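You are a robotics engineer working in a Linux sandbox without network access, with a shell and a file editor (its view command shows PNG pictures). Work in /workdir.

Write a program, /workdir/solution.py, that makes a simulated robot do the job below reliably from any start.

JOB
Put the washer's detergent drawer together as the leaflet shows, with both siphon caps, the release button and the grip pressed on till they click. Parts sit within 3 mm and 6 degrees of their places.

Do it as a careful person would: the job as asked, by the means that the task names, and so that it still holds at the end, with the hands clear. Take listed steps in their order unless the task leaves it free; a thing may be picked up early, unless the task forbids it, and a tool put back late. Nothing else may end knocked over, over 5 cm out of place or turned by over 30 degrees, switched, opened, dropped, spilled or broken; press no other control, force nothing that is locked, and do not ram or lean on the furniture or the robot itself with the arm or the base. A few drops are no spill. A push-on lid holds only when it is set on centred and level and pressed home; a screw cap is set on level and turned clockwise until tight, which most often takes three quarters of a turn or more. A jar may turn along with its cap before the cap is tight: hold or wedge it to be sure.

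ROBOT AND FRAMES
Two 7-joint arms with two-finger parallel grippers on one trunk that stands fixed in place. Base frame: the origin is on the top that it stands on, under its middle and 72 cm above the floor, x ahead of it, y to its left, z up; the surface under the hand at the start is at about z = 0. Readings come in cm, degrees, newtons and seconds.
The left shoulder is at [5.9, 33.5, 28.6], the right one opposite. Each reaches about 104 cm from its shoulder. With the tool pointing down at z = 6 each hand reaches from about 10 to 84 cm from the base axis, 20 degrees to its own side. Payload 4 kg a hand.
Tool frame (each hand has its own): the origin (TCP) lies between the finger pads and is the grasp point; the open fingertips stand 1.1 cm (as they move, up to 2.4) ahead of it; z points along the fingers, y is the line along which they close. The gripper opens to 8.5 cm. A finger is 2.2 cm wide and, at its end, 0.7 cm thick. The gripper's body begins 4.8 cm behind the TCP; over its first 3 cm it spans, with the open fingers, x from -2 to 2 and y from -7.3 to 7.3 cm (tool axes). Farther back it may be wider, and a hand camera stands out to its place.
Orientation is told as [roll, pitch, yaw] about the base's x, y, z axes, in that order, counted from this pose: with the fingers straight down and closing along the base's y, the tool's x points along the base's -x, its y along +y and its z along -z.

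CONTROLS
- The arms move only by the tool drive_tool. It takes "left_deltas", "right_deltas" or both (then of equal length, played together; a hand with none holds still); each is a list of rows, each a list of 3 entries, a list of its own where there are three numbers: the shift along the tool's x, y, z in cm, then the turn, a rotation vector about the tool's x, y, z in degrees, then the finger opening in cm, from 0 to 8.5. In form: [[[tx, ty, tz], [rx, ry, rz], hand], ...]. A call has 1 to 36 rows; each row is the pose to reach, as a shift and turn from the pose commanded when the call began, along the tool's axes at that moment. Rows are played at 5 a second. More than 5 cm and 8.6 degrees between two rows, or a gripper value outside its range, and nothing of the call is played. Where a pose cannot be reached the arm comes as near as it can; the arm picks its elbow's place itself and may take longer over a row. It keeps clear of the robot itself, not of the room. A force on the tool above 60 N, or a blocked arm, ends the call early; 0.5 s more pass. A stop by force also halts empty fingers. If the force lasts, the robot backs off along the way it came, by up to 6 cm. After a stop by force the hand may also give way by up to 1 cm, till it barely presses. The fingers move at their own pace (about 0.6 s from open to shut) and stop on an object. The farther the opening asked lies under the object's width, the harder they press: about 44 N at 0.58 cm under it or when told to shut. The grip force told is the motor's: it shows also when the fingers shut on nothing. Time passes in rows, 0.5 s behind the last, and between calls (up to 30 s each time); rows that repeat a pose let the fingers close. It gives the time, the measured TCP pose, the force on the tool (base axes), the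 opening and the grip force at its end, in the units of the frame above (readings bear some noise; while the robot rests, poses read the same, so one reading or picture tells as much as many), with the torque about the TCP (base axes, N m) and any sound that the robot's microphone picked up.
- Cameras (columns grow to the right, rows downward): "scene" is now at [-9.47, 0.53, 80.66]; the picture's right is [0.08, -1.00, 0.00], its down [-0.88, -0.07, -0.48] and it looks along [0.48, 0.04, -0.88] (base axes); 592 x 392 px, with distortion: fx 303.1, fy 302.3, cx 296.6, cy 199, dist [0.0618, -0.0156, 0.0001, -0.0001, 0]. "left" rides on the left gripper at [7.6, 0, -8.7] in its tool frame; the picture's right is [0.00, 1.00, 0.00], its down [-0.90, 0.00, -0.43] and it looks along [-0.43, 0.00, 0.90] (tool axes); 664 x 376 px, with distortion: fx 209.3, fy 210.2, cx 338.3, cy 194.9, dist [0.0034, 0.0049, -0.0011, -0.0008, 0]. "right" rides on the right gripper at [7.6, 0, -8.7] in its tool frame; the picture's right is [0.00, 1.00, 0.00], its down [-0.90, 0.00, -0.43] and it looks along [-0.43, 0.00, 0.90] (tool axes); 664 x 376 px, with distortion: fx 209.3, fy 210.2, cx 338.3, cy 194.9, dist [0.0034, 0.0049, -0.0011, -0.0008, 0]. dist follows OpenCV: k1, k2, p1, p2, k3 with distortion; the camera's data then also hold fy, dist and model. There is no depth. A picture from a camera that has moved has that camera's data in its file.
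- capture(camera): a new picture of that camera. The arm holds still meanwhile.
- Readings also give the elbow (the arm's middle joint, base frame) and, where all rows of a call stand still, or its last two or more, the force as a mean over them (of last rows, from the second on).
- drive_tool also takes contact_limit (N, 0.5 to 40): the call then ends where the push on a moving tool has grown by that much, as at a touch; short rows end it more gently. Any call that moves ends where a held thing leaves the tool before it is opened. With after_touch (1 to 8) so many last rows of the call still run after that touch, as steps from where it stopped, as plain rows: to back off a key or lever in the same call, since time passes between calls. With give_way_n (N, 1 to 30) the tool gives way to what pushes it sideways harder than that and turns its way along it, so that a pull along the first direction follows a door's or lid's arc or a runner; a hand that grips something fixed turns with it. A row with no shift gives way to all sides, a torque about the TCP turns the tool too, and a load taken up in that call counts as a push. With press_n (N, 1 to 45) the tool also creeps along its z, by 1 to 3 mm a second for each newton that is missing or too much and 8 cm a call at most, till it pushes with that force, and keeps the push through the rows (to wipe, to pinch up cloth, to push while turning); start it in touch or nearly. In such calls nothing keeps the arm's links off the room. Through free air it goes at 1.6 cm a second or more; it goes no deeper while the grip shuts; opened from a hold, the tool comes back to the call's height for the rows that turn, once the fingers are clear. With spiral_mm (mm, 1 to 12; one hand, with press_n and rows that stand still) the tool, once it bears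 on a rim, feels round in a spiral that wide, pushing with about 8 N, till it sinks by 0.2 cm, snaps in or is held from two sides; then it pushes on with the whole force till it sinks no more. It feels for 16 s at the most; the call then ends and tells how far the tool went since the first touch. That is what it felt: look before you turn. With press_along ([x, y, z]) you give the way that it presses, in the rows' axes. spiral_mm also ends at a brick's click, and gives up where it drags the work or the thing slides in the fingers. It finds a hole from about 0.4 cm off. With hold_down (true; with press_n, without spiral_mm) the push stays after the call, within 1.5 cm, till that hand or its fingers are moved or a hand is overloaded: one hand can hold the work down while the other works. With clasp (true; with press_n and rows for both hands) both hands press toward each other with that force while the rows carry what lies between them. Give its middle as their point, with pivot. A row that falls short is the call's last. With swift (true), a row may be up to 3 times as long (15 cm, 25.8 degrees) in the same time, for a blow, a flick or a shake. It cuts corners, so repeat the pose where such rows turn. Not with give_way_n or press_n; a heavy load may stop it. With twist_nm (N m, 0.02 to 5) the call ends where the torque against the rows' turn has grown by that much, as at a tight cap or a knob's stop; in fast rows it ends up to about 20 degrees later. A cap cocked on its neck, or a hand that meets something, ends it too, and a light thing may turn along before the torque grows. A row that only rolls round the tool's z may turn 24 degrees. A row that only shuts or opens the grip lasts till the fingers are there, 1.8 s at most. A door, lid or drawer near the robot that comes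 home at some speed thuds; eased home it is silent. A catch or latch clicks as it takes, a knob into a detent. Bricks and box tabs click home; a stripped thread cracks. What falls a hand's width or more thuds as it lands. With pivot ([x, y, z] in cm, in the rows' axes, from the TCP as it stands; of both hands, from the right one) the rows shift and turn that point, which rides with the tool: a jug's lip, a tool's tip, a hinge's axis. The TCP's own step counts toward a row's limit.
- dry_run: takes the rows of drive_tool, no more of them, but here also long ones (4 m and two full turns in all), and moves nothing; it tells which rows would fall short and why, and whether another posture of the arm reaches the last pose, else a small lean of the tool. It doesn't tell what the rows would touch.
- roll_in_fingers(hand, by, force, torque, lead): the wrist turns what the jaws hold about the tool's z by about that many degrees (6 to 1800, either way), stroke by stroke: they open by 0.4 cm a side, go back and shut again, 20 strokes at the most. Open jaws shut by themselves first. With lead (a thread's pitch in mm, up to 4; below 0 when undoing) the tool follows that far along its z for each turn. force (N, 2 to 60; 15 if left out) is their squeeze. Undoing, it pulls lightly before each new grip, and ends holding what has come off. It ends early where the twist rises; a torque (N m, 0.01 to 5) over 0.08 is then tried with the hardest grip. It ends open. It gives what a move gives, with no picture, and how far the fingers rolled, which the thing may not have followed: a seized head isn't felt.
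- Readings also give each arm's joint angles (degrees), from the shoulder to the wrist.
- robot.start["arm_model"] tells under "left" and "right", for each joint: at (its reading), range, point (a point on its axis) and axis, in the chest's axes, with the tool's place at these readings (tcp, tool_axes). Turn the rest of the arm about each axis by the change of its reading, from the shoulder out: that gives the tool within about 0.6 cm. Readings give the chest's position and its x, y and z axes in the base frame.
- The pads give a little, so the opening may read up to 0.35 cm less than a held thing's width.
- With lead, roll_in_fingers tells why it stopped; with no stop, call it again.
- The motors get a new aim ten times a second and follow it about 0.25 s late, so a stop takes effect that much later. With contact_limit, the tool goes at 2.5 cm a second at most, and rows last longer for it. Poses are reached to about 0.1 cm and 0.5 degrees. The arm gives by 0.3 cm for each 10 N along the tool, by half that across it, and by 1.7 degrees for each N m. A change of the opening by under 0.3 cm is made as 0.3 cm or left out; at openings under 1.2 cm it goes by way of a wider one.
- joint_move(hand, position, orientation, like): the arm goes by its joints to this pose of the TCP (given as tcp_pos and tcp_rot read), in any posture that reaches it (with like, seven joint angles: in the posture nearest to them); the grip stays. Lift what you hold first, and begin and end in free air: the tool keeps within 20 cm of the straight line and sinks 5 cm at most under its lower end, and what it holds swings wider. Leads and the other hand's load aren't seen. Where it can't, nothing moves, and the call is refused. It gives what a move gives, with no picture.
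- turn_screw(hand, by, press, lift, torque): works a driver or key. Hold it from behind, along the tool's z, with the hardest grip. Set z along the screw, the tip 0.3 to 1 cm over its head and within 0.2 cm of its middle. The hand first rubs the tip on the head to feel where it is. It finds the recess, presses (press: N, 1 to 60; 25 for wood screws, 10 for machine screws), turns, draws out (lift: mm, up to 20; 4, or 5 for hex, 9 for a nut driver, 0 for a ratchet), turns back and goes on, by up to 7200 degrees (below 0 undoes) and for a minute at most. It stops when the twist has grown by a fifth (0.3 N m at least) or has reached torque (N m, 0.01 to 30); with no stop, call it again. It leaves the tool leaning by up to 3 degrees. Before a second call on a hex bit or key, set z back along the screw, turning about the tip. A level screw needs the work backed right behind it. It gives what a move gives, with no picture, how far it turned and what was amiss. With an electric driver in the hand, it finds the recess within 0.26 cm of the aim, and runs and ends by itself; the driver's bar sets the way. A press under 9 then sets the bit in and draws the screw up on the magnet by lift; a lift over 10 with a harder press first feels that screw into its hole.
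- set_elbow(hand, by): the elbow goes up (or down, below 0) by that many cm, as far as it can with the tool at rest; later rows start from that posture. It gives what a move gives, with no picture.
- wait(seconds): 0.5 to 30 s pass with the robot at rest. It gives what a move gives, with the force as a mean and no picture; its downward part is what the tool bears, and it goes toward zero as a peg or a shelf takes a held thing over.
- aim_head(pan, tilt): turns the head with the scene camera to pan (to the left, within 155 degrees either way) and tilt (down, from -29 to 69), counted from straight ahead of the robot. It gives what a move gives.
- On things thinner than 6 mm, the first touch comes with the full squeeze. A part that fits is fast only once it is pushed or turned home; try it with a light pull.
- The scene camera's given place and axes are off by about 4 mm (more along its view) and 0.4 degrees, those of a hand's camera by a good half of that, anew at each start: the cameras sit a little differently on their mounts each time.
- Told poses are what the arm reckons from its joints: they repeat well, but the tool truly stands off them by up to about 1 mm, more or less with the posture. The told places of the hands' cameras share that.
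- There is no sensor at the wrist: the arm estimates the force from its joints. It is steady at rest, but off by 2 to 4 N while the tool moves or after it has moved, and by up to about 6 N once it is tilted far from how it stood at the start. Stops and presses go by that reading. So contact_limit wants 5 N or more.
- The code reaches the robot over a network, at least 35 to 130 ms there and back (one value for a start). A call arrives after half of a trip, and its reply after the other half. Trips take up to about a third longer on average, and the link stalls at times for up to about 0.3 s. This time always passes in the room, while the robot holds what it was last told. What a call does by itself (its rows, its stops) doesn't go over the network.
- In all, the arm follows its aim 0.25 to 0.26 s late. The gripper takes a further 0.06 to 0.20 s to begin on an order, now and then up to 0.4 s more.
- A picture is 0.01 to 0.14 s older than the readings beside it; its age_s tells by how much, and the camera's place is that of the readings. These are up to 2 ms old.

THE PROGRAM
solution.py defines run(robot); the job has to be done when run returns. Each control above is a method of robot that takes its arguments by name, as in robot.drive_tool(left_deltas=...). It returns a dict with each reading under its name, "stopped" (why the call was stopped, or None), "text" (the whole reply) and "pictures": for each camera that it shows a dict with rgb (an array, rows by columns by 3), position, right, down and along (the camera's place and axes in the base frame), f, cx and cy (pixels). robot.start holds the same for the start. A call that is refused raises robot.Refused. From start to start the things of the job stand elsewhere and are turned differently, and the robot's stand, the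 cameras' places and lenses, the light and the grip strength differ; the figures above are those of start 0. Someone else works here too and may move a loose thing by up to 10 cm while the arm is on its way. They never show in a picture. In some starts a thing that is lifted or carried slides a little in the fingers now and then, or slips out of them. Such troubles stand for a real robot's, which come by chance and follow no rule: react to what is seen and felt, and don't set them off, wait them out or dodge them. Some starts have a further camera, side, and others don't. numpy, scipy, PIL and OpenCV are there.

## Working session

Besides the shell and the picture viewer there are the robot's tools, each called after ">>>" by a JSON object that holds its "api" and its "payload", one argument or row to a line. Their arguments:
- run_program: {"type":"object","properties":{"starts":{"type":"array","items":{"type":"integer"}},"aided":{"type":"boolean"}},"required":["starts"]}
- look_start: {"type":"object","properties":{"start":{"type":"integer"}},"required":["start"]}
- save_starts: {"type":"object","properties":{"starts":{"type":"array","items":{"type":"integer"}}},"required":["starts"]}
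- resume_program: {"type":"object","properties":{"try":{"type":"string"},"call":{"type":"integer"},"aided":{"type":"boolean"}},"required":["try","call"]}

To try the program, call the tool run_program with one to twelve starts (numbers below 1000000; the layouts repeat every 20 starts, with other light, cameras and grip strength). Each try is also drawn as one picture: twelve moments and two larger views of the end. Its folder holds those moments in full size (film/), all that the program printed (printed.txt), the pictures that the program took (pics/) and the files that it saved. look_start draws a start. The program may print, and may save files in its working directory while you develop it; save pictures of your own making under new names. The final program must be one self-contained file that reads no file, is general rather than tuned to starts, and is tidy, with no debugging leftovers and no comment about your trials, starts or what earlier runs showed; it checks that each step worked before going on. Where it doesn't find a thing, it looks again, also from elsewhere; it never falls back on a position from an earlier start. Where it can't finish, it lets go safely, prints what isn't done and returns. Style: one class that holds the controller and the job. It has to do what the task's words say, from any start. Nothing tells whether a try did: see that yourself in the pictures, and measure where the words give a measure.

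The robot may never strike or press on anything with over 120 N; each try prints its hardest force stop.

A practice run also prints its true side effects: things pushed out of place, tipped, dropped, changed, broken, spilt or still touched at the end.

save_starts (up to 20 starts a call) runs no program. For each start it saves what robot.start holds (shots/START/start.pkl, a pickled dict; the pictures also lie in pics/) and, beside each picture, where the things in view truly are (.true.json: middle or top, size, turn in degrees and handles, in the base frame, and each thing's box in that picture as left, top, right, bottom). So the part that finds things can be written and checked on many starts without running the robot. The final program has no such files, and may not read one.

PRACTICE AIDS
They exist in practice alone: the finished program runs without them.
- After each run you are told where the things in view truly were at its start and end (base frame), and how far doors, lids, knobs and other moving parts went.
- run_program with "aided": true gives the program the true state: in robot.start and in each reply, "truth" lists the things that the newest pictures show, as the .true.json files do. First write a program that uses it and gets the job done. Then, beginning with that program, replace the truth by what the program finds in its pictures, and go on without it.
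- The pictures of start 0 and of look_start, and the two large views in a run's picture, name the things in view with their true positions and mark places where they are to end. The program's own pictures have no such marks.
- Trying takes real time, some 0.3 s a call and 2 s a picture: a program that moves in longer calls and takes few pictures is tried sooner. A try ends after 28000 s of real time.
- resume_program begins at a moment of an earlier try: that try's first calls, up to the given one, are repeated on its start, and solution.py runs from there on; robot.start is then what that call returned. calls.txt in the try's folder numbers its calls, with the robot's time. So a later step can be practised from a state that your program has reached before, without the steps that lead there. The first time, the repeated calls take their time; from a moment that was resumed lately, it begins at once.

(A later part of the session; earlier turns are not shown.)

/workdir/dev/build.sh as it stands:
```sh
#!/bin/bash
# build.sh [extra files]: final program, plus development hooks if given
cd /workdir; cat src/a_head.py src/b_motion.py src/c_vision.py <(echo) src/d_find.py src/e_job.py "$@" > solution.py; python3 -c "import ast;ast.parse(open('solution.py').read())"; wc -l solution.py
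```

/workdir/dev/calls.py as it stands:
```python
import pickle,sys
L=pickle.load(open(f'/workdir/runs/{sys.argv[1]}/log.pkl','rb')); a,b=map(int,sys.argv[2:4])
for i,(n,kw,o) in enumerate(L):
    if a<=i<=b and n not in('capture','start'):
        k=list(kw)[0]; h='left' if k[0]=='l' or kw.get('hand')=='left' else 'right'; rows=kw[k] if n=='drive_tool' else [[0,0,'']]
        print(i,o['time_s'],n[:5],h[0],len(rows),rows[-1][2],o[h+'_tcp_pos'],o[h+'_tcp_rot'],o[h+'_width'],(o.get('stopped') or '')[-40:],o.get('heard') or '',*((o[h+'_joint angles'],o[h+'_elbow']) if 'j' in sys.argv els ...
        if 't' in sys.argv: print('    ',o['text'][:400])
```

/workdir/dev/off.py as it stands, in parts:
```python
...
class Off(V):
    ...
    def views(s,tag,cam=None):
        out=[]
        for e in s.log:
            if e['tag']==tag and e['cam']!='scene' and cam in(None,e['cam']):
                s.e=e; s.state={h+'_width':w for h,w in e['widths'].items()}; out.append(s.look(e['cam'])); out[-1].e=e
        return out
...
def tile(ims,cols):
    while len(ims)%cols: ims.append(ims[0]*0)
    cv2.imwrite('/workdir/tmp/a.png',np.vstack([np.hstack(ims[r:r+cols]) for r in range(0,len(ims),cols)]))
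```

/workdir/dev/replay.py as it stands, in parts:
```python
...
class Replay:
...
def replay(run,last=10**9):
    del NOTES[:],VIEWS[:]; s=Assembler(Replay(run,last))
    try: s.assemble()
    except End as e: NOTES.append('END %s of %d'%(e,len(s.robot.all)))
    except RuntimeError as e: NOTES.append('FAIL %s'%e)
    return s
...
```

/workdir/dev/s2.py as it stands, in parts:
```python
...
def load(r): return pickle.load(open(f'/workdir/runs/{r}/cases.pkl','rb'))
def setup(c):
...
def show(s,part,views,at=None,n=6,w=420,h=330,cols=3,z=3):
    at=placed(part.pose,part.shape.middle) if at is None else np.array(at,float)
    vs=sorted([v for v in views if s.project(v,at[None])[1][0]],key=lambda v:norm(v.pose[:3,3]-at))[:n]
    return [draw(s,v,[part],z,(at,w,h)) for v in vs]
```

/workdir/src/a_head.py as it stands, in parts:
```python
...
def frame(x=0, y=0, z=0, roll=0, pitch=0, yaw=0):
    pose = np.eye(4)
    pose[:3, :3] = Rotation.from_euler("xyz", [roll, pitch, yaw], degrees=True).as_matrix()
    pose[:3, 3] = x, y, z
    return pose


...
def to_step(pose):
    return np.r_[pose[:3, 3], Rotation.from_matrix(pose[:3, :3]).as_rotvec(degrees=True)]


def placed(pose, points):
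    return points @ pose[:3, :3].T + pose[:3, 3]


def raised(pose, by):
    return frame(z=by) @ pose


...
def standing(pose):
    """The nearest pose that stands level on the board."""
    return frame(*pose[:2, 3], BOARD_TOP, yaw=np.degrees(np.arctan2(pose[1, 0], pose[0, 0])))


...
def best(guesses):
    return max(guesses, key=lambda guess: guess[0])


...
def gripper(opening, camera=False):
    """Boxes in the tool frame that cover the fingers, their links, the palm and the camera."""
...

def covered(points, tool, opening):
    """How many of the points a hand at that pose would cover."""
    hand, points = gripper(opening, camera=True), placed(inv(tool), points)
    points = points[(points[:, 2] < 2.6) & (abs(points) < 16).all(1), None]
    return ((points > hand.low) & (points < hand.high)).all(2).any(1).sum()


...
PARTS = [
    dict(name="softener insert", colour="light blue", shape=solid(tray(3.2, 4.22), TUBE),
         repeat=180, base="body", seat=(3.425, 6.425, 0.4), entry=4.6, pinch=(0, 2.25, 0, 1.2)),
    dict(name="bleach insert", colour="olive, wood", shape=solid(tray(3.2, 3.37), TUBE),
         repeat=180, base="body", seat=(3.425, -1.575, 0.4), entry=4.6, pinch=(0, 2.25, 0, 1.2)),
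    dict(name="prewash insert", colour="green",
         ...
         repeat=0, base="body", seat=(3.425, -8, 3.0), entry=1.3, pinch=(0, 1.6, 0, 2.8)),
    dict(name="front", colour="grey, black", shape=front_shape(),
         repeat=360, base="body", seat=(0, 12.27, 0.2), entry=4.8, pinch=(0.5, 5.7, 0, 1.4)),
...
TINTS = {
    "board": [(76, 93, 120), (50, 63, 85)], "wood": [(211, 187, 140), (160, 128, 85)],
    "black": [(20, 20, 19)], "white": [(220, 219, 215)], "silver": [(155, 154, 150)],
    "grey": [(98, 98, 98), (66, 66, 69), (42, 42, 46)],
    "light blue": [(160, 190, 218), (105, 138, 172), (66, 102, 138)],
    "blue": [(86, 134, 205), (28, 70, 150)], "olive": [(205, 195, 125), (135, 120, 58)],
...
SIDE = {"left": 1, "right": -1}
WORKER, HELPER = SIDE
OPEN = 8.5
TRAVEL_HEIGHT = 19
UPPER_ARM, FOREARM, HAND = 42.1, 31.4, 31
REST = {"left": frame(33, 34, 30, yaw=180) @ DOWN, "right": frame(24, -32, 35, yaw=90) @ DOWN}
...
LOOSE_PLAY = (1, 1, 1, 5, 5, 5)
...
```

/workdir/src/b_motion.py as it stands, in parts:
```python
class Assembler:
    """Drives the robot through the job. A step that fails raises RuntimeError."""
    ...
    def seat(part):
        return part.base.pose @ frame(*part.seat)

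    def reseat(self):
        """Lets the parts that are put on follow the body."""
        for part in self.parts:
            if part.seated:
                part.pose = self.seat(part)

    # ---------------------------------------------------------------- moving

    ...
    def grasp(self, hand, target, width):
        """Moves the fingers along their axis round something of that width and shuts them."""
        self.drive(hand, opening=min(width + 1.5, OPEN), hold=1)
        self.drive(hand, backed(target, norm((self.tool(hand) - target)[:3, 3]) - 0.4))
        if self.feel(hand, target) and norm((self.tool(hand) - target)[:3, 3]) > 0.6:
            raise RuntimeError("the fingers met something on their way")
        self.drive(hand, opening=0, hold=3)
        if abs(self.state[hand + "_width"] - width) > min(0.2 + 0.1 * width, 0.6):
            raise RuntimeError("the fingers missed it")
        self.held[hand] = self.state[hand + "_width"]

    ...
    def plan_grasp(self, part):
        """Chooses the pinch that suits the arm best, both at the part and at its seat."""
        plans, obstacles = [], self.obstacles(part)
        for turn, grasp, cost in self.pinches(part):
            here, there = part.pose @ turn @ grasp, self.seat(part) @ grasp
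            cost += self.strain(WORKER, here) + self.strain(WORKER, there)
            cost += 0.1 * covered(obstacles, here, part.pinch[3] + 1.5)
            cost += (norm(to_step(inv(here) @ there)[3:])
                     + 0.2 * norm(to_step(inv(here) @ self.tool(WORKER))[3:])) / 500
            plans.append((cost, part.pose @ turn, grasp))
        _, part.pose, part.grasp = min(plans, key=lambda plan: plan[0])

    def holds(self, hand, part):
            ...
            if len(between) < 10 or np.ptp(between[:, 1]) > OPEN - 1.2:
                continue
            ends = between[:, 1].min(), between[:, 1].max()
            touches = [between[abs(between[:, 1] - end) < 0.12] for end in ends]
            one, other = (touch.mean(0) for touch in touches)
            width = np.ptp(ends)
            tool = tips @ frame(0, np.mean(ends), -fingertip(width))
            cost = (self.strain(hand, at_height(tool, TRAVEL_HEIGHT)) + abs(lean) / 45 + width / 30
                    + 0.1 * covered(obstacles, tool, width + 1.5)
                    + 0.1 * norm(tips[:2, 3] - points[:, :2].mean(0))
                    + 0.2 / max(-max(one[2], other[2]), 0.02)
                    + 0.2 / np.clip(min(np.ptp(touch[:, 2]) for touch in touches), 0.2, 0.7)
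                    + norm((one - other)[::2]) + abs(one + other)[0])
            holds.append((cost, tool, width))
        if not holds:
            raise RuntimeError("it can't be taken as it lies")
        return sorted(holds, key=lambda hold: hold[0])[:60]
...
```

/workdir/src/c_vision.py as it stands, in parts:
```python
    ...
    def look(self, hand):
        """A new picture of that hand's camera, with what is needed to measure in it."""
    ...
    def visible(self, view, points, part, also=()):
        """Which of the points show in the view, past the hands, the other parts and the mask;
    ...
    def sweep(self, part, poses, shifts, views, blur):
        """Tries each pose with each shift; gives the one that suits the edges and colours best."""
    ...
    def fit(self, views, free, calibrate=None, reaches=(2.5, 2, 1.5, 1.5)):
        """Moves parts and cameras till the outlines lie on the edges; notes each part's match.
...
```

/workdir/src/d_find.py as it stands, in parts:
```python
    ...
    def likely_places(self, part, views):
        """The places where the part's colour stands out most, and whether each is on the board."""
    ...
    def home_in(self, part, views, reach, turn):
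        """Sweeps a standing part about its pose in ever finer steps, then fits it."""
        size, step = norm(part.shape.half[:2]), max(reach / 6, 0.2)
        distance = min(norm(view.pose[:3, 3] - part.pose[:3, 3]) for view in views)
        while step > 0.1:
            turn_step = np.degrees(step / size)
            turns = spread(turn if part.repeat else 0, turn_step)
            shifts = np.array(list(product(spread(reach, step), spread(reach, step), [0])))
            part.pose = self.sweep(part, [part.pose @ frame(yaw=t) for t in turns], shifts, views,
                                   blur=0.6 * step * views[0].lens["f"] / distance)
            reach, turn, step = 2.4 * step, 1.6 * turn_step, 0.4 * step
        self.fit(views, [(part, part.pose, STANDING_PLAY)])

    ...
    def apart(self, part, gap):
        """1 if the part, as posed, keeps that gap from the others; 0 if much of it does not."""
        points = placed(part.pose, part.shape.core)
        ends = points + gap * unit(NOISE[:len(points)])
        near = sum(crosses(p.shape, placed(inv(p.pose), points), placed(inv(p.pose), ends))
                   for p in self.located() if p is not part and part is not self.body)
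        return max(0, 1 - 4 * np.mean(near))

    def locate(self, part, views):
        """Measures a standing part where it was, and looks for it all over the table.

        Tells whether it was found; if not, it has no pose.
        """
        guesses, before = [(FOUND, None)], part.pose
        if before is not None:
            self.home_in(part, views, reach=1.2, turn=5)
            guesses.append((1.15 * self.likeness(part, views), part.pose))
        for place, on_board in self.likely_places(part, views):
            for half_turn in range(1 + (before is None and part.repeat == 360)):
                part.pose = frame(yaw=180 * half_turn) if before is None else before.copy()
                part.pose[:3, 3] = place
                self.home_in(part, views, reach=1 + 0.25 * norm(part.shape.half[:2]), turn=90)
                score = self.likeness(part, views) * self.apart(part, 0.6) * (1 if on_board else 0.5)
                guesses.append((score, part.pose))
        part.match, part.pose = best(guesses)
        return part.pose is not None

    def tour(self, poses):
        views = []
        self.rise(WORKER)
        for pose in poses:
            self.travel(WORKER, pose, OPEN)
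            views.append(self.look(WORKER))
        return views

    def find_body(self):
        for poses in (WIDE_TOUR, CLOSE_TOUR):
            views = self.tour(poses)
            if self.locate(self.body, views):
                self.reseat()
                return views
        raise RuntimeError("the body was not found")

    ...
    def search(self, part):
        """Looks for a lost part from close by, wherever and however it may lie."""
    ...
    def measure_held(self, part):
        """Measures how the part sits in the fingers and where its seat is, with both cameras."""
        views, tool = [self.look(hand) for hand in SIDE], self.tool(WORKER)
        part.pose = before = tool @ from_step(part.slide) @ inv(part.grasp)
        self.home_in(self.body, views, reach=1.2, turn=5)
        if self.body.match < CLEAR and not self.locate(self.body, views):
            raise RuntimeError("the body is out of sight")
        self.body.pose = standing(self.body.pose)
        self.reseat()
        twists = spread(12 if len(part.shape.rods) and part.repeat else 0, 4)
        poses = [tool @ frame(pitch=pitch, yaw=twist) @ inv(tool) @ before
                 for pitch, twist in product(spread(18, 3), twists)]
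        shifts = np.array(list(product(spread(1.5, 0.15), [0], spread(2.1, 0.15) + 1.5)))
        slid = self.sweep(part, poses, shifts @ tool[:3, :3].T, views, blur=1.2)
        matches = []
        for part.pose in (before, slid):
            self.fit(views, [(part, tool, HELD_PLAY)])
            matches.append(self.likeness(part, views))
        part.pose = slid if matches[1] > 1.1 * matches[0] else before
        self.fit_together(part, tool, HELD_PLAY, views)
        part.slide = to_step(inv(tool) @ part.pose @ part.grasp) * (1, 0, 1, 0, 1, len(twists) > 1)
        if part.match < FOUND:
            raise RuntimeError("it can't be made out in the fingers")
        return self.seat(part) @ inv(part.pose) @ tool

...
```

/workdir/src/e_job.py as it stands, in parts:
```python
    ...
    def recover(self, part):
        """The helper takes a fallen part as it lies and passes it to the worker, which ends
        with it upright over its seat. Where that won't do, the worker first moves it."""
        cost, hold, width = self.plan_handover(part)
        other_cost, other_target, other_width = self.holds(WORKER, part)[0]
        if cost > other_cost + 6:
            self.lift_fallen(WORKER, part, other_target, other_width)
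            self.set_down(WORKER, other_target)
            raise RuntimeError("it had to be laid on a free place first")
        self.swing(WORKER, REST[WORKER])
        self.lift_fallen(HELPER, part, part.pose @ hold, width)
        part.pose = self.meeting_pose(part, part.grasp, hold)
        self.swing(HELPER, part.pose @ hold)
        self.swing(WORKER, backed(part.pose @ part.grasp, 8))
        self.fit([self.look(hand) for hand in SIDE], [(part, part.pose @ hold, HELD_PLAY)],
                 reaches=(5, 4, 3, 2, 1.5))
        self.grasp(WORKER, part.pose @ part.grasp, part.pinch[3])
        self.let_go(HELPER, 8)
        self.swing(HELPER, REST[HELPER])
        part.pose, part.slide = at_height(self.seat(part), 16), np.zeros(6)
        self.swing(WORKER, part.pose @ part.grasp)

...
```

View /workdir/runs/024_start23/film.png

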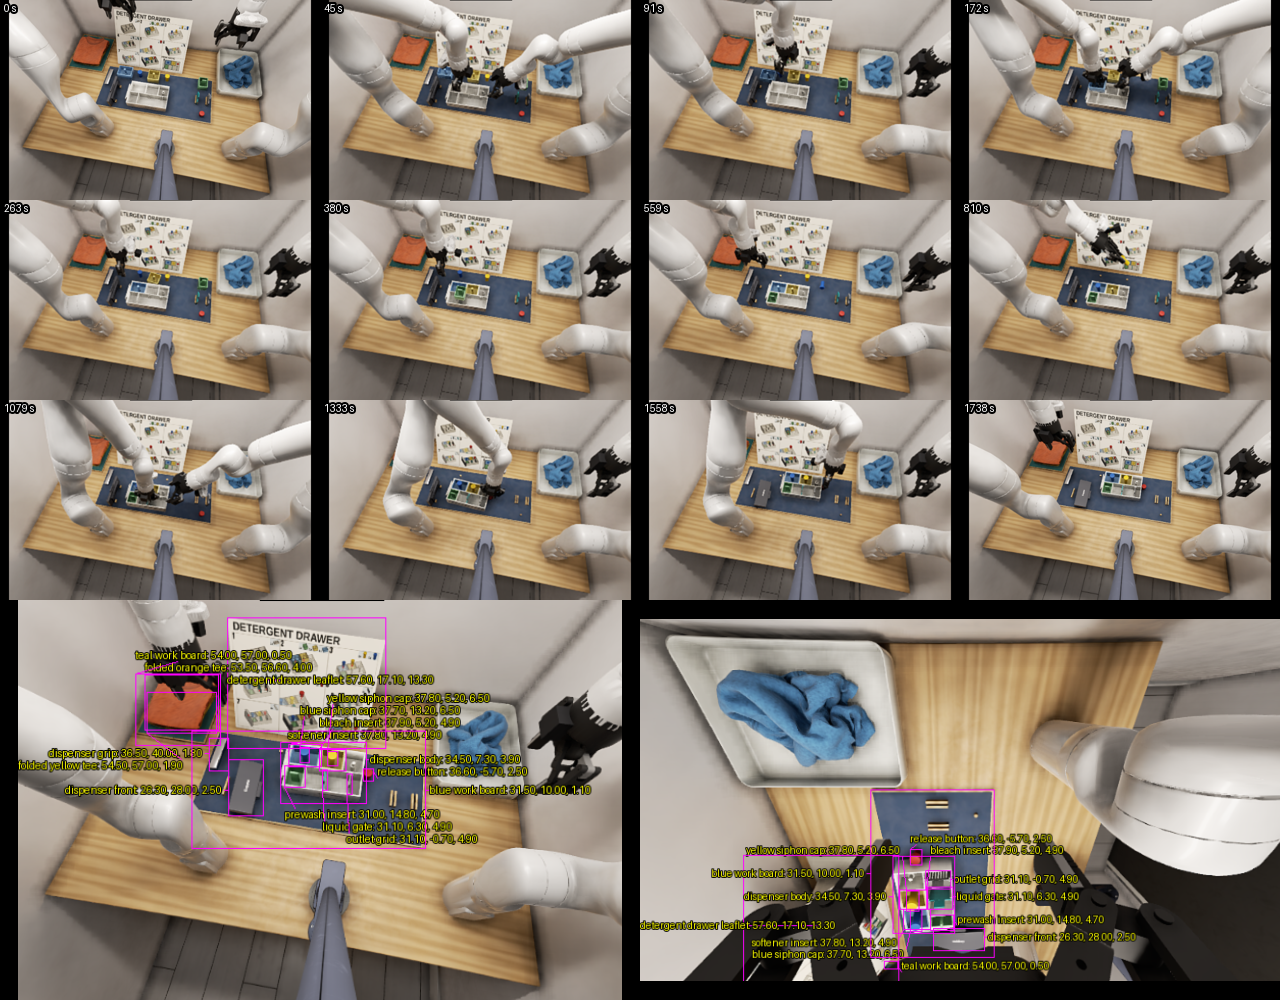

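```bash
cd /workdir && R=024_start23; python3 dev/calls.py $R 700 722 | cut -c1-150; python3 dev/calls.py $R 272 284 | cut -c1-150; python3 - <<'E'
import glob,re,collections
import numpy as np
for d in sorted(glob.glob('/workdir/runs/01[0-6]_*')):
    try: L=open(d+'/notes.txt').read().splitlines()
    except: continue
    first={}; out=[]
    for l in L:
        m=re.match(r'\s*([\d.]+) #\d+ locate (.+?) (\d+) ([\d.]+) \[(.*)\]',l)
        if not m: continue
        n=m[2]; p=np.array(m[5].split()[:2],float)
        if n in first and np.linalg.norm(first[n]-p)>1: out.append((n,m[1],round(float(np.linalg.norm(first[n]-p)),1)))
        first[n]=p
    if out: print(d[-11:],out)
E
```

```text
701 1323.5 drive l 2 4.3 [29.18, 0.93, 11.07] [-2.0, -3.2, 174.8] 4.29  
702 1324.2 drive l 1 4.3 [29.1, 0.87, 10.72] [-2.0, -3.2, 174.8] 4.29  
703 1327.2 drive l 12 4.3 [28.9, 1.04, 5.04] [-2.0, -3.2, 174.8] 4.29  
704 1333.5 drive l 4 0.0 [28.86, 1.05, 5.09] [-1.1, -3.2, 174.7] 3.07  
705 1334.7 drive l 3 0.0 [28.97, 0.98, 6.94] [-0.9, -3.1, 174.8] 3.12  
706 1335.7 drive l 2 0.0 [28.85, 0.98, 12.87] [-1.3, -3.3, 174.9] 3.12  
707 1336.7 drive l 2 0.0 [30.39, 5.57, 12.95] [0.7, -0.1, 179.9] 3.12  
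708 1339.0 drive r 8 8.5 [30.55, -5.94, 17.29] [0.2, -34.1, 89.5] 8.51  
711 1344.0 drive r 3 8.5 [30.56, -5.94, 17.33] [0.1, -34.2, 89.6] 8.51  
712 1345.0 drive r 2 8.5 [30.58, -7.68, 19.85] [-0.1, -34.2, 89.5] 8.51  
713 1348.4 joint r 1  [23.95, -31.93, 35.03] [0.0, -0.2, 90.3] 8.51  
714 1349.4 drive l 2 0.0 [30.43, 5.47, 19.01] [0.6, -0.1, 179.9] 3.07  
715 1351.2 joint l 1  [36.47, -5.52, 18.93] [1.1, 0.3, 179.9] 3.07  
716 1357.7 drive l 35 0.0 [36.54, -5.35, 5.86] [-0.4, 0.3, -179.9] 3.07 row's line, as far along as the tool got 
717 1359.1 drive l 3 3.7699999999999996 [36.47, -5.17, 5.81] [-0.9, -0.3, -179.9] 3.76  
718 1360.4 drive l 3 3.7699999999999996 [36.47, -5.15, 11.77] [-1.1, -0.7, -179.9] 3.76  
719 1362.2 drive l 2 3.7699999999999996 [36.53, -5.47, 18.84] [-0.5, -0.4, -179.9] 3.76  
720 1365.3 drive l 9 8.5 [33.13, 33.92, 24.16] [-0.2, -0.3, -179.9] 8.48  
722 1367.8 drive l 5 8.5 [33.0, 12.08, 24.0] [-0.1, -0.1, 179.8] 8.48  
273 498.8 joint l 1  [33.05, 33.95, 30.01] [0.0, 0.1, -179.9] 8.51  
274 509.1 joint r 1  [37.68, 14.25, 19.03] [-0.1, 0.0, -28.5] 8.51  
275 510.1 drive r 2 8.5 [37.77, 14.24, 10.17] [0.2, 0.0, -28.0] 8.51  
276 511.5 drive r 2 4.204848797136631 [37.75, 14.18, 10.12] [0.1, 0.1, -28.0] 4.29  
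277 512.4 drive r 1 4.204848797136631 [37.72, 14.15, 9.67] [0.1, 0.1, -28.0] 4.29  
278 515.3 drive r 12 4.204848797136631 [37.68, 14.22, 3.72] [0.0, 0.1, -28.5] 4.29  
279 517.1 drive r 4 0.0 [37.72, 14.21, 3.79] [0.0, 0.1, -28.5] 2.75  
280 518.3 drive r 3 0.0 [37.7, 14.2, 5.8] [0.0, 0.0, -28.5] 2.75  
281 519.5 drive r 3 0.0 [37.64, 14.1, 19.05] [0.0, 0.1, -28.5] 2.75  
282 520.9 drive l 3 8.5 [33.05, 33.94, 30.0] [0.0, 0.1, -180.0] 8.51  
283 521.6 drive l 1 8.5 [33.05, 33.94, 29.99] [0.0, 0.1, -180.0] 8.51  
284 522.5 joint l 1  [33.05, 33.94, 29.99] [0.0, 0.1, -180.0] 8.51  
012_start41 [('outlet grid', '263.3', 15.0), ('outlet grid', '268.3', 1.0), ('outlet grid', '271.3', 1.1), ('outlet grid', '273.6', 4.2), ('outlet grid', '279.2', 3.5)]
012_start43 [('prewash insert', '140.9', 7.8), ('outlet grid', '281.6', 14.1), ('outlet grid', '302.6', 4.4)]
012_start45 [('outlet grid', '278.7', 14.1), ('outlet grid', '281.5', 4.8), ('outlet grid', '283.7', 1.3), ('outlet grid', '312.8', 1.0), ('outlet grid', '315.6', 9.1)]
012_start46 [('outlet grid', '295.9', 1.1), ('outlet grid', '320.0', 16.5)]
012_start47 [('prewash insert', '145.2', 5.4)]
012_start49 [('outlet grid', '263.2', 13.2), ('outlet grid', '283.4', 1.2)]
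012_start50 [('outlet grid', '286.6', 14.2), ('outlet grid', '289.4', 10.2), ('outlet grid', '291.9', 1.2), ('outlet grid', '293.5', 1.2)]
015_start63 [('prewash insert', '136.7', 1.1), ('prewash insert', '140.1', 4.3), ('liquid gate', '291.7', 12.1), ('liquid gate', '297.2', 1.1), ('liquid gate', '300.3', 1.3), ('liquid gate', '303.5', 2.1), ('liquid gate', '308.7', 3.2), ('liquid gate', '333.5', 1.3)]
015_start65 [('grip', '457.7', 4.4)]
```

```bash
cd /workdir && cat dev/replay.py; cat dev/s7.py; ls dev
```

```text
"""replays a logged try through the present code: python3 dev/replay.py RUN [last call]"""
import os,sys,pickle
os.environ['OPENBLAS_NUM_THREADS']='1'
src=lambda n:open('/workdir/src/'+n).read()
exec(src('a_head.py')+src('b_motion.py')+src('c_vision.py')+'\n'+src('d_find.py')+src('e_job.py')+open('/workdir/dev/hooks.py').read())
np.set_printoptions(precision=2,suppress=True,linewidth=220); cv2.setNumThreads(1)
class End(Exception): pass
class Replay:
    class Refused(Exception): pass
    def __init__(s,run,last=10**9): s.all=pickle.load(open(f'/workdir/runs/{run}/log.pkl','rb')); s.start=s.all[0][2]; s.log=[0]; s.last=last
    def __getattr__(s,name):
        def call(**kw):
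            i=len(s.log)
            if i>=len(s.all) or i>s.last or s.all[i][0]!=name or set(kw)!=set(s.all[i][1]): raise End(i)
            s.log.append(0); o=dict(s.all[i][2])
            if 'pictures' in o: o['pictures']={c:dict(p,rgb=cv2.imdecode(p['png'],1)) for c,p in o['pictures'].items()}
            return o
        return call
VIEWS=[]
hook('look',lambda s,o,h:(setattr(o,'n',len(s.robot.log)-1),VIEWS.append(o)))
def replay(run,last=10**9):
    del NOTES[:],VIEWS[:]; s=Assembler(Replay(run,last))
    try: s.assemble()
    except End as e: NOTES.append('END %s of %d'%(e,len(s.robot.all)))
    except RuntimeError as e: NOTES.append('FAIL %s'%e)
    return s
def draw(s,view,parts,z=2,crop=None):
    a=cv2.resize(view.image.astype('u1')[...,::-1].copy(),None,fx=z,fy=z,interpolation=cv2.INTER_CUBIC)
    for p in parts:
        if p.pose is None: continue
        l=s.outline(p,p.pose,view)
        if not len(l.points): continue
        o,c,g=s.edge_offsets(view,l,1.5)
        for u,oo,cc in zip(l.pixels,o,c): cv2.circle(a,tuple((((u+.5)*z-.5)*8).round().astype(int)),7,(255,0,255) if cc<.3 else (0,255,0) if abs(oo)<.6 else (0,0,255),-1,cv2.LINE_AA,3)
    if crop is not None:
        u=s.project(view,np.array([crop[0]],float))[0][0]*z; a=cv2.getRectSubPix(a,(crop[1],crop[2]),tuple(map(float,u.round()+.5)))
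    return a[::-1,::-1].copy()
def tile(ims,cols):
    while len(ims)%cols: ims.append(ims[0]*0)
    cv2.imwrite('/workdir/tmp/a.png',np.vstack([np.hstack(ims[r:r+cols]) for r in range(0,len(ims),cols)]))
if __name__=='__main__':
    s=replay(sys.argv[1],*map(int,sys.argv[2:])); print('\n'.join(NOTES))
"""search on cases: s7.py code RUN:k[:name] ..."""
exec(open('/workdir/dev/s2.py').read()); exec(sys.argv[1]); ims=[]
for a in sys.argv[2:]:
    r,k,*n=a.split(':'); r=[d for d in os.listdir('/workdir/runs') if d.startswith(r)][0]; c=dict(load(r)[int(k)])
    if n: c['name']=[p['name'] for p in PARTS if p['name'].startswith(n[0])][0]
    s,p,v=setup(c); G=[]; lk=s.likeness; s.likeness=lambda p,v:(G.append((lk(p,v)*s.apart(p,.01)*p.support,lk(p,v),p.pose)),lk(p,v))[1]
    if p.base.pose is None: p.base.pose=s.seat(p.base)
    try: s.search(p)
    except RuntimeError: pass
    G.sort(key=lambda g:-g[0]); K=[]
    for g in G:
        if len(K)<3 and not any(s.alike(p,q[2],g[2],.5,20) for q in K): K.append(g)
    print(a,p.name[:6],*['%.0f (%.2f) %s %s |'%(g[0],g[1],placed(g[2],p.shape.middle).round(1),g[2][:3,2].round(1)) for g in K],flush=True)
base.py
build.sh
cal.pkl
calls.py
col.py
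drops.py
e1.py
e2.py
e3.py
e4.py
e5.py
e6.py
e7.py
h1.py
h2.py
hooks.py
j.py
m1.pkl
m1.py
m2.pkl
m2.py
meas.py
n.sh
off.py
p.py
r1.py
rect.py
replay.py
s1.py
s2.py
s3.py
s4.py
s4.sh
s5.py
s5.sh
s6.py
s7.py
sheet.py
show.py
stats.py
t0.py
t1.py
t2.py
t3.py
t4.py
t4r.sh
t4s.py
t5.py
t6.py
t7.py
t8.py
t8s.py
t9.py
```

```bash
cd /workdir && python3 - <<'E'
import re
def sub(f,a,b,n=1):
    t=open('src/'+f).read(); assert t.count(a)>=1,(f,a); open('src/'+f,'w').write(t.replace(a,b) if n==0 else t.replace(a,b,n))
sub('a_head.py','''def covered(points, tool, opening):
    """How many of the points a hand at that pose would cover."""
    hand, points = gripper(opening, camera=True), placed(inv(tool), points)
    points = points[(points[:, 2] < 2.6) & (abs(points) < 16).all(1), None]
    return ((points > hand.low) & (points < hand.high)).all(2).any(1).sum()
''','''def covered(points, tool, width):
    """How many of the points a hand at that pose would meet as it shuts to that width."""
    points = placed(inv(tool), points)
    points = points[(points[:, 2] < 2.6) & (abs(points) < 16).all(1), None]
    hands = gripper(width), gripper(width + MARGIN, camera=True)
    inside = [((points > hand.low) & (points < hand.high)).all(2).any(1) for hand in hands]
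    return np.any(inside, axis=0).sum()
''')
sub('a_head.py','OPEN = 8.5\n','OPEN = 8.5\nMARGIN = 1.5     # how much wider than a part the fingers come round it\n')
sub('b_motion.py','min(width + 1.5, OPEN)','min(width + MARGIN, OPEN)')
sub('b_motion.py','part.pinch[3] + 1.5)','part.pinch[3])',0)
sub('b_motion.py','covered(obstacles, tool, width + 1.5)','covered(obstacles, tool, width)')
sub('a_head.py','''                part.pose = self.seat(part)

    # ----''','XX') if 0 else None
sub('b_motion.py' if 'def reseat' in open('src/b_motion.py').read() else 'a_head.py','''            if part.seated:
                part.pose = self.seat(part)
''','''            if part.seated:
                part.pose = None if self.body.pose is None else self.seat(part)
''')
sub('d_find.py','''            reach, turn, step = 2.4 * step, 1.6 * turn_step, 0.4 * step
''','''            self.reseat()
            reach, turn, step = 2.4 * step, 1.6 * turn_step, 0.4 * step
''')
sub('d_find.py','''        for place, on_board in self.likely_places(part, views):
            for half_turn in range(1 + (before is None and part.repeat == 360)):
                part.pose = frame(yaw=180 * half_turn) if before is None else before.copy()
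''','''        self.place(part, None)
        for place, on_board in self.likely_places(part, views):
            for half_turn in range(1 + (before is None and part.repeat == 360)):
                self.place(part, None)
                part.pose = frame(yaw=180 * half_turn) if before is None else before.copy()
''')
E
grep -n "reseat" src/*.py
```

```text
src/b_motion.py:28:    def reseat(self):
src/d_find.py:48:            self.reseat()
src/d_find.py:100:                self.reseat()
src/d_find.py:215:        self.reseat()
src/e_job.py:154:        self.reseat()
```

```bash
cd /workdir && python3 - <<'E'
def sub(f,a,b,n=1):
    t=open('src/'+f).read(); assert t.count(a)>=1,(f,a); open('src/'+f,'w').write(t.replace(a,b) if n==0 else t.replace(a,b,n))
sub('b_motion.py','''    def reseat(self):
        """Lets the parts that are put on follow the body."""
        for part in self.parts:
            if part.seated:
                part.pose = None if self.body.pose is None else self.seat(part)
''','''    def place(self, part, pose):
        """Notes that pose, or none, for the part; the parts that are put on follow the body."""
        part.pose = pose
        for other in self.parts:
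            if other.seated:
                other.pose = None if self.body.pose is None else self.seat(other)
''')
sub('d_find.py','''            part.pose = self.sweep(part, [part.pose @ frame(yaw=t) for t in turns], shifts, views,
                                   blur=0.6 * step * views[0].lens["f"] / distance)
            self.reseat()
''','''            poses = [part.pose @ frame(yaw=t) for t in turns]
            blur = 0.6 * step * views[0].lens["f"] / distance
            self.place(part, self.sweep(part, poses, shifts, views, blur))
''')
sub('d_find.py','''        for place, on_board in self.likely_places(part, views):
            for half_turn in range(1 + (before is None and part.repeat == 360)):
                self.place(part, None)
                part.pose = frame(yaw=180 * half_turn) if before is None else before.copy()
                part.pose[:3, 3] = place
''','''        for spot, on_board in self.likely_places(part, views):
            for half_turn in range(1 + (before is None and part.repeat == 360)):
                pose = frame(yaw=180 * half_turn) if before is None else before.copy()
                pose[:3, 3] = spot
                self.place(part, pose)
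''')
sub('d_find.py','''        part.match, part.pose = best(guesses)
        return part.pose is not None
''','''        part.match, pose = best(guesses)
        self.place(part, pose)
        return pose is not None
''')
sub('d_find.py','''                self.reseat()
                return views''','''                return views''')
sub('d_find.py','''        self.body.pose = standing(self.body.pose)
        self.reseat()
''','''        self.place(self.body, standing(self.body.pose))
''')
sub('e_job.py','''        self.reseat()
''','''        self.place(part, self.seat(part))
''')
E
grep -n "reseat" src/*.py dev/*.py | head; cat dev/s2.py | head -40; cat dev/r1.py
```

```text
dev/off.py:15:    def reseat(s): pass
dev/r1.py:23:        if 'done' in l: p=[p for p in s.parts if p.name in l][0]; p.seated=True; s.reseat()
"""search cases offline: load(RUN) -> cases; setup(case) -> s, part, views"""
import sys,os,pickle,time
os.environ['OPENBLAS_NUM_THREADS']='1'
src=lambda n:open('/workdir/src/'+n).read()
exec(src('a_head.py')+src('b_motion.py')+src('c_vision.py')+'\n'+src('d_find.py')+src('e_job.py'))
rp=open('/workdir/dev/replay.py').read(); exec(rp[rp.index('def draw'):rp.index("if __name__")])
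np.set_printoptions(precision=2,suppress=True,linewidth=220); cv2.setNumThreads(1)
def load(r): return pickle.load(open(f'/workdir/runs/{r}/cases.pkl','rb'))
def setup(c):
    class R: start={'left_tcp_pos':[33,34,30],'left_tcp_rot':[0,0,180],'right_tcp_pos':[24,-32,35],'right_tcp_rot':[0,0,90]}
    s=Assembler(R()); s.mount=c['mount']
    for p in [s.body]+s.parts: p.pose,p.seated=c['known'][p.name]
    if 'run' in c and s.parts[0].pose is None and c['name']!=s.parts[0].name: s.parts[0].pose=frame(30.4,-3.9,.9,yaw=14)
    part=[p for p in s.parts if p.name==c['name']][0]; part.pose=None
    views=[]
    for v in c['views']:
        im=np.float32(cv2.imdecode(v['lens']['png'],1))
        views.append(SimpleNamespace(**v,image=im,glare=0,crease=.2,masked=np.zeros(im.shape[:2],'u1'),edges=s.edge_field(im),colours=s.colour_names(im)))
    s.tour=lambda poses:views
    return s,part,views
def show(s,part,views,at=None,n=6,w=420,h=330,cols=3,z=3):
    at=placed(part.pose,part.shape.middle) if at is None else np.array(at,float)
    vs=sorted([v for v in views if s.project(v,at[None])[1][0]],key=lambda v:norm(v.pose[:3,3]-at))[:n]
    return [draw(s,v,[part],z,(at,w,h)) for v in vs]
"""regression of get_ready and of the hover views on logged tries: r1.py HALF [fresh] [code]"""
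import sys,glob,re; ARG=sys.argv[1:]; sys.argv=['']
rp=open('/workdir/dev/replay.py').read(); exec(rp[:rp.index("if __name__")])
if ARG[2:]: exec(ARG[2])
TRUE={'soft':(40.7,30.5),'blea':(40.7,13),'prew':(40.7,-16.5),'liqu':(30.5,-14),'outl':(30.5,-20),'fron':(26.3,33),'blue':(41,21.5),'yell':(41,4.8),'rele':(21.5,-17),'grip':(36.5,40)}
runs=[f.split('/')[-2] for p in ('014','015','016','020') for f in sorted(glob.glob(f'/workdir/runs/{p}*/notes.txt'))][int(ARG[0])::2]
low={}
for r in runs:
    R=Replay(r,10**9); s=Assembler(R); cache=f'/workdir/tmp/ready_{r}.pkl'
    if ARG[1]=='fresh' or not os.path.exists(cache):
        try: s.get_ready()
        except End: continue
        pickle.dump(([p.pose for p in [s.body]+s.parts],s.mount),open(cache,'wb'))
        for p in s.parts:
            e=9 if p.pose is None else norm(p.pose[:2,3]-TRUE[p.name[:4]]); low.setdefault('survey '+p.name[:4],[]).append(p.match)
            if e>.7: print(r,'survey',p.name,'off %.2f'%e,'%.2f'%p.match)
    poses,s.mount=pickle.load(open(cache,'rb'))
    for p,q in zip([s.body]+s.parts,poses): p.pose=q
    last={}
    for l in open(f'/workdir/runs/{r}/notes.txt'):
        m=re.search(r'#(\d+) locate (\D+) 1 [\d.]+ (?:\[(.*?)\]|None)',l)
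        if 'RAISED' in l and not(r[:3]=='020' and 'where' in l): break
        if 'done' in l: p=[p for p in s.parts if p.name in l][0]; p.seated=True; s.reseat()
        if not m: continue
        p=[p for p in s.parts if p.name==m[2]][0]; n=int(m[1]); R.log=[0]*n; s.state=R.all[n-1][2]
        want=np.array(m[3].split(),float)[:2] if m[3] else TRUE[p.name[:4]]
        if p.pose is None: continue
        s.locate(p,[s.look('left')]); low.setdefault(p.name[:4],[]).append(p.match)
        e=9 if p.pose is None else norm(p.pose[:2,3]-want)
        if e>.25: print(r,n,p.name,'off %.2f'%e,'%.2f'%p.match,flush=True)
        if r[:3]=='020': break
print(len(runs),'runs',' '.join('%s %.2f'%(k,min(v)) for k,v in low.items()))
```

```bash
cd /workdir && sed -i 's/s.reseat()/s.place(p,s.seat(p))/' dev/r1.py && cat > dev/b1.py <<'E'
"""body relocation with seated parts"""
exec(open('/workdir/dev/s2.py').read())
C=load('024_start23')
for k,c in enumerate(C):
    if k not in (2,5,8,10): continue
    s,p,v=setup(c); true=s.body.pose
    if true is None: true=frame(34.5,7.3,1.4,yaw=1)
    n=sum(q.seated for q in s.parts)
    for name,vs in (('12',v),):
        s.place(s.body,None); ok=s.locate(s.body,vs)
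        print(k,c['name'],n,'seated',name,ok,'%.2f'%s.body.match,ok and to_step(inv(true)@s.body.pose),flush=True)
E
python3 dev/b1.py & 
cd /workdir; cat > dev/b2.py <<'E'
"""body relocation from the two views of a held part"""
import sys; ARG=sys.argv[1:]; sys.argv=['']
rp=open('/workdir/dev/replay.py').read(); exec(rp[:rp.index("if __name__")])
import re
for r in ARG:
    R=Replay(r,10**9); s=Assembler(R); poses,s.mount=pickle.load(open(f'/workdir/tmp/ready_{r}.pkl','rb'))
    for p,q in zip([s.body]+s.parts,poses): p.pose=q
    true=s.body.pose; seen=set(); rng=np.random.default_rng(0)
    for l in open(f'/workdir/runs/{r}/notes.txt'):
        if 'RAISED' in l: break
        if 'done' in l: p=[p for p in s.parts if p.name in l][0]; p.seated=True; s.place(s.body,true)
        m=re.search(r'#(\d+) held (\D+) ',l)
        if not m or m[2] in seen: continue
        seen.add(m[2]); p=[p for p in s.parts if p.name==m[2]][0]; n=int(m[1]); R.log=[0]*(n-1); s.state=R.all[n-2][2]
        v=[s.look(h) for h in SIDE]; s.place(s.body,true); p.pose=raised(s.seat(p),7.5)
        a=rng.uniform(0,6.3); s.place(s.body,frame(6*np.cos(a),6*np.sin(a))@true@frame(yaw=rng.uniform(-10,10)))
        s.home_in(s.body,v,1.2,5); m0=s.body.match; ok=s.locate(s.body,v)
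        print(r,p.name[:5],'%.2f'%m0,ok,'%.2f'%s.body.match,ok and to_step(inv(true)@s.body.pose)[[0,1,5]],flush=True)
        s.place(s.body,true)
E
python3 dev/b2.py 016_start57; wait
```

```text
016_start57 softe 0.10 True 0.62 [-0.   -0.03 -0.01]
016_start57 bleac 0.13 True 0.64 [ 0.   -0.   -0.02]
016_start57 prewa 0.19 True 0.28 [ 0.06 -0.02 -0.08]
016_start57 blue  0.14 True 0.62 [ 0.04 -0.03  0.02]
016_start57 yello 0.19 True 0.65 [ 0.04  0.01 -0.02]
016_start57 liqui 0.11 False 0.18 False
016_start57 outle 0.10 False 0.18 False
016_start57 relea 0.21 True 0.23 [-3.97 -4.31 90.08]
2 prewash insert 2 seated 12 False 0.18 False
016_start57 front 0.12 True 0.52 [ 0.11 -0.05  0.1 ]
016_start57 grip 0.21 True 0.25 [0.1  5.35 0.1 ]
5 yellow siphon cap 4 seated 12 True 0.54 [0.01 0.03 0.06 0.07 0.07 0.01]
8 outlet grid 6 seated 12 True 0.24 [ -0.04  -5.54   0.05  -0.04  -0.24 179.98]
10 front 7 seated 12 False 0.18 False
```

```bash
cd /workdir && sed -i "s/    n=sum(q.seated for q in s.parts)/    n=sum(q.seated for q in s.parts); s.body.colour+=''.join(', '+q.colour.split(', ')[0] for q in s.parts if q.seated)/" dev/b1.py && sed -i "s/p.seated=True; s.place(s.body,true)/p.seated=True; s.place(s.body,true); s.body.colour+=', '+p.colour.split(', ')[0]/" dev/b2.py; python3 dev/b1.py & cd /workdir; python3 dev/b2.py 016_start57; wait
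```

```text
016_start57 softe 0.10 True 0.62 [-0.   -0.03 -0.01]
016_start57 bleac 0.15 True 0.64 [ 0.01 -0.   -0.02]
016_start57 prewa 0.19 True 0.28 [ 0.06 -0.02 -0.08]
016_start57 blue  0.15 True 0.62 [ 0.03 -0.03  0.02]
016_start57 yello 0.19 True 0.65 [ 0.04  0.01 -0.02]
016_start57 liqui 0.11 True 0.58 [ 0.06 -0.01  0.05]
016_start57 outle 0.11 True 0.53 [ 0.07 -0.03  0.13]
016_start57 relea 0.21 True 0.64 [0.06 0.03 0.14]
016_start57 front 0.11 True 0.60 [ 0.11 -0.05  0.1 ]
016_start57 grip 0.23 True 0.42 [0.1  5.28 0.11]
2 prewash insert 2 seated 12 True 0.46 [-0.01 -0.    0.04 -0.01  0.08  0.01]
5 yellow siphon cap 4 seated 12 True 0.54 [0.01 0.03 0.06 0.07 0.07 0.01]
8 outlet grid 6 seated 12 True 0.56 [-0.03 -0.01  0.05  0.   -0.01  0.01]
10 front 7 seated 12 True 0.37 [ 0.1   0.    0.04 -0.04  0.03  0.11]
```

```bash
cd /workdir && python3 - <<'E'
def sub(f,a,b,n=1):
    t=open('src/'+f).read(); assert t.count(a)>=1,(f,a); open('src/'+f,'w').write(t.replace(a,b) if n==0 else t.replace(a,b,n))
sub('e_job.py','''        self.place(part, self.seat(part))
''','''        self.place(part, self.seat(part))
        self.body.colour += ", " + part.colour.split(", ")[0]     # the body now shows it too
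''')
E
cat > dev/b3.py <<'E'
exec(open('/workdir/dev/s2.py').read())
C=load('024_start23'); ims=[]
s,p,v=setup(C[10]); s.place(s.body,frame(34.6,7.3,1.44,yaw=1))
try: s.search(p); print(p.match,placed(p.pose,p.shape.middle),p.pose[:3,2],p.pose[:3,0])
except RuntimeError as e: print(e)
tile(show(s,p,v,at=(26.3,28,2.5),z=2),3)
E
python3 dev/b3.py
```

```text
it was not found
```

View /workdir/tmp/a.png

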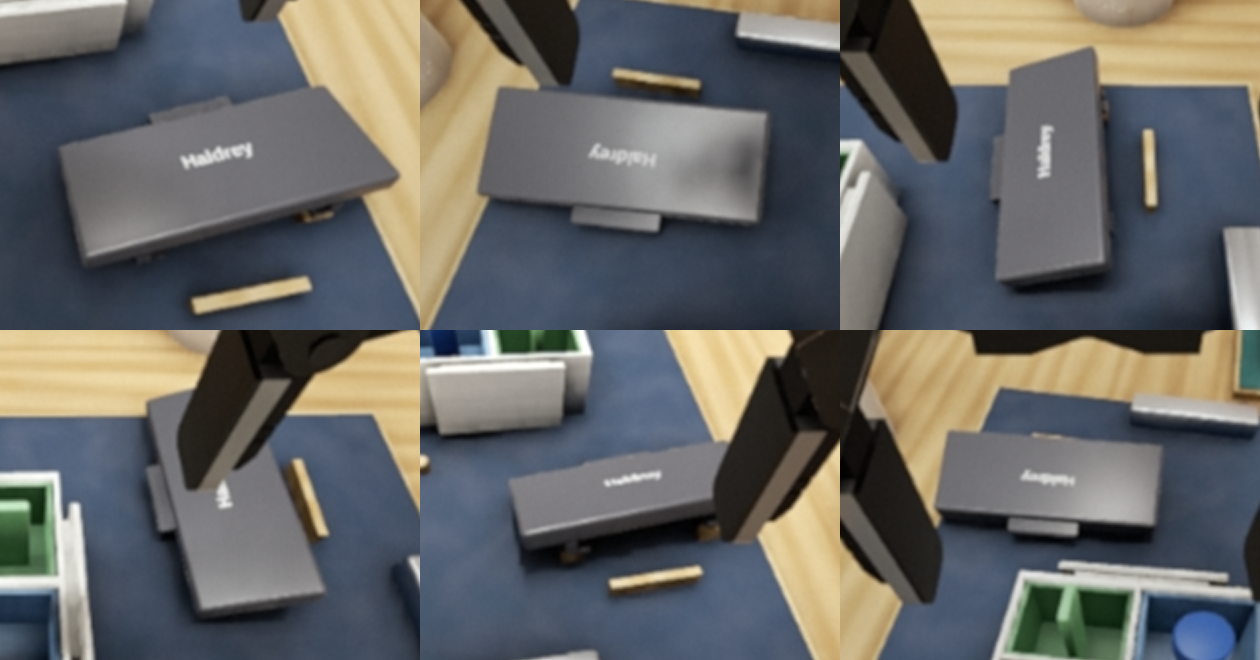

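```bash
cd /workdir && cat > dev/b3.py <<'E'
exec(open('/workdir/dev/s2.py').read())
C=load('024_start23'); ims=[]
s,p,v=setup(C[10]); s.place(s.body,frame(34.6,7.3,1.44,yaw=1)); s.parts[7].pose=frame(36.6,-5.7,.9)
exec(sys.argv[1])
G=[]; lk=s.likeness; s.likeness=lambda p,v:(G.append((lk(p,v)*s.apart(p,.01)*p.support,lk(p,v),p.match,p.pose)),lk(p,v))[1]
try: s.search(p)
except RuntimeError as e: print(e)
G.sort(key=lambda g:-g[0])
for g in G[:6]: print('%.0f %.2f %.2f'%g[:3],placed(g[3],p.shape.middle),g[3][:3,2],g[3][:3,1])
for yaw in (0,):
    p.pose=frame(26.3,28,2.5,yaw=4)@frame(roll=90)@frame(*-p.shape.middle)
    near=sorted(v,key=lambda w:norm(w.pose[:2,3]-(26,28)))[:6]
    s.fit(near,[(p,p.pose@frame(*p.shape.middle),LOOSE_PLAY)],reaches=(6,4,3,2,1.5,1.5)); print('true',p.match,lk(p,near),p.support,placed(p.pose,p.shape.middle),p.pose[:3,2],p.pose[:3,1])
    pts=placed(p.pose,p.shape.core[:300]); n=np.hstack([w.colours[s.visible(w,pts,p)[1]] for w in near]); print({k:round(float((n==i).mean()),2) for i,k in enumerate(TINTS) if (n==i).mean()>.02})
tile(show(s,p,v,at=(26.3,28,2.5),z=2),3)
E
python3 dev/b3.py pass
```

```text
it was not found
67 0.16 0.53 [26.13 28.05  2.56] [ 0.06 -0.96 -0.27] [ 0.02 -0.27  0.96]
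58 0.15 0.47 [26.39 28.01  2.56] [ 0.06 -0.96 -0.27] [ 0.03 -0.27  0.96]
49 0.13 0.46 [26.09 29.06  2.92] [-0.07  0.96  0.26] [ 0.01 -0.26  0.97]
41 0.10 0.34 [26.14 27.74  3.58] [ 0.05 -0.95 -0.3 ] [-0.02  0.29 -0.96]
41 0.10 0.34 [26.14 27.74  3.58] [ 0.05 -0.95 -0.29] [-0.02  0.29 -0.96]
39 0.14 0.42 [28.34 28.14  2.63] [ 0.06 -0.97 -0.25] [ 0.02 -0.25  0.97]
true 0.42336567432004685 0.14195023271566817 332.8646020239678 [26.17 28.03  2.51] [ 0.07 -0.99 -0.14] [-0.   -0.14  0.99]
{'white': 0.1, 'silver': 0.76, 'grey': 0.13}
```

```bash
cd /workdir && sed -i 's/colour="grey, black"/colour="grey, black, silver"/' src/a_head.py && python3 dev/b3.py pass | head -4; nproc; (python3 dev/r1.py 0 fresh > tmp/r0.txt 2>&1 &) ; python3 dev/r1.py 1 fresh > tmp/r1.txt 2>&1; sleep 45; cat tmp/r0.txt tmp/r1.txt
```

```text
225 0.53 0.53 [26.14 28.04  2.57] [ 0.06 -0.96 -0.27] [ 0.02 -0.27  0.96]
225 0.53 0.53 [26.14 28.04  2.56] [ 0.06 -0.96 -0.27] [ 0.02 -0.27  0.96]
225 0.53 0.53 [26.14 28.04  2.57] [ 0.06 -0.96 -0.27] [ 0.02 -0.27  0.96]
224 0.53 0.53 [26.21 28.02  2.58] [ 0.06 -0.96 -0.28] [ 0.02 -0.27  0.96]
2
8 runs survey soft 0.36 survey blea 0.56 survey prew 0.63 survey blue 0.51 survey yell 0.60 survey liqu 0.38 survey outl 0.36 survey rele 0.59 survey fron 0.46 survey grip 0.53 soft 0.68 blea 0.74 prew 0.71 blue 0.32 yell 0.56 liqu 0.42 outl 0.35 rele 0.46 fron 0.35 grip 0.51
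7 runs survey soft 0.37 survey blea 0.72 survey prew 0.83 survey blue 0.53 survey yell 0.64 survey liqu 0.48 survey outl 0.37 survey rele 0.67 survey fron 0.59 survey grip 0.51 soft 0.77 blea 0.88 prew 0.89 blue 0.41 yell 0.53 liqu 0.47 outl 0.42 rele 0.50 fron 0.54 grip 0.55
```

```bash
cd /workdir && cat > tmp/cfg.py <<'E'
DROP = {}; ALL = True; MODE = 'way'; SEED = 0; TRIES = 4
_init = Assembler.__init__
def init(s, robot):
    _init(s, robot)
    rng = np.random.default_rng(int(abs(robot.start['left_tcp_pos'][0] * 100)) + SEED)
    DROP.clear(); DROP.update({PARTS[k]['name']: 1 for k in [rng.choice([0, 1, 2, 3, 4]), rng.choice([5, 6, 7]), rng.choice([8, 9])]})
Assembler.__init__ = init
E
dev/build.sh dev/hooks.py dev/drops.py tmp/cfg.py
```

```text
1273 solution.py
```

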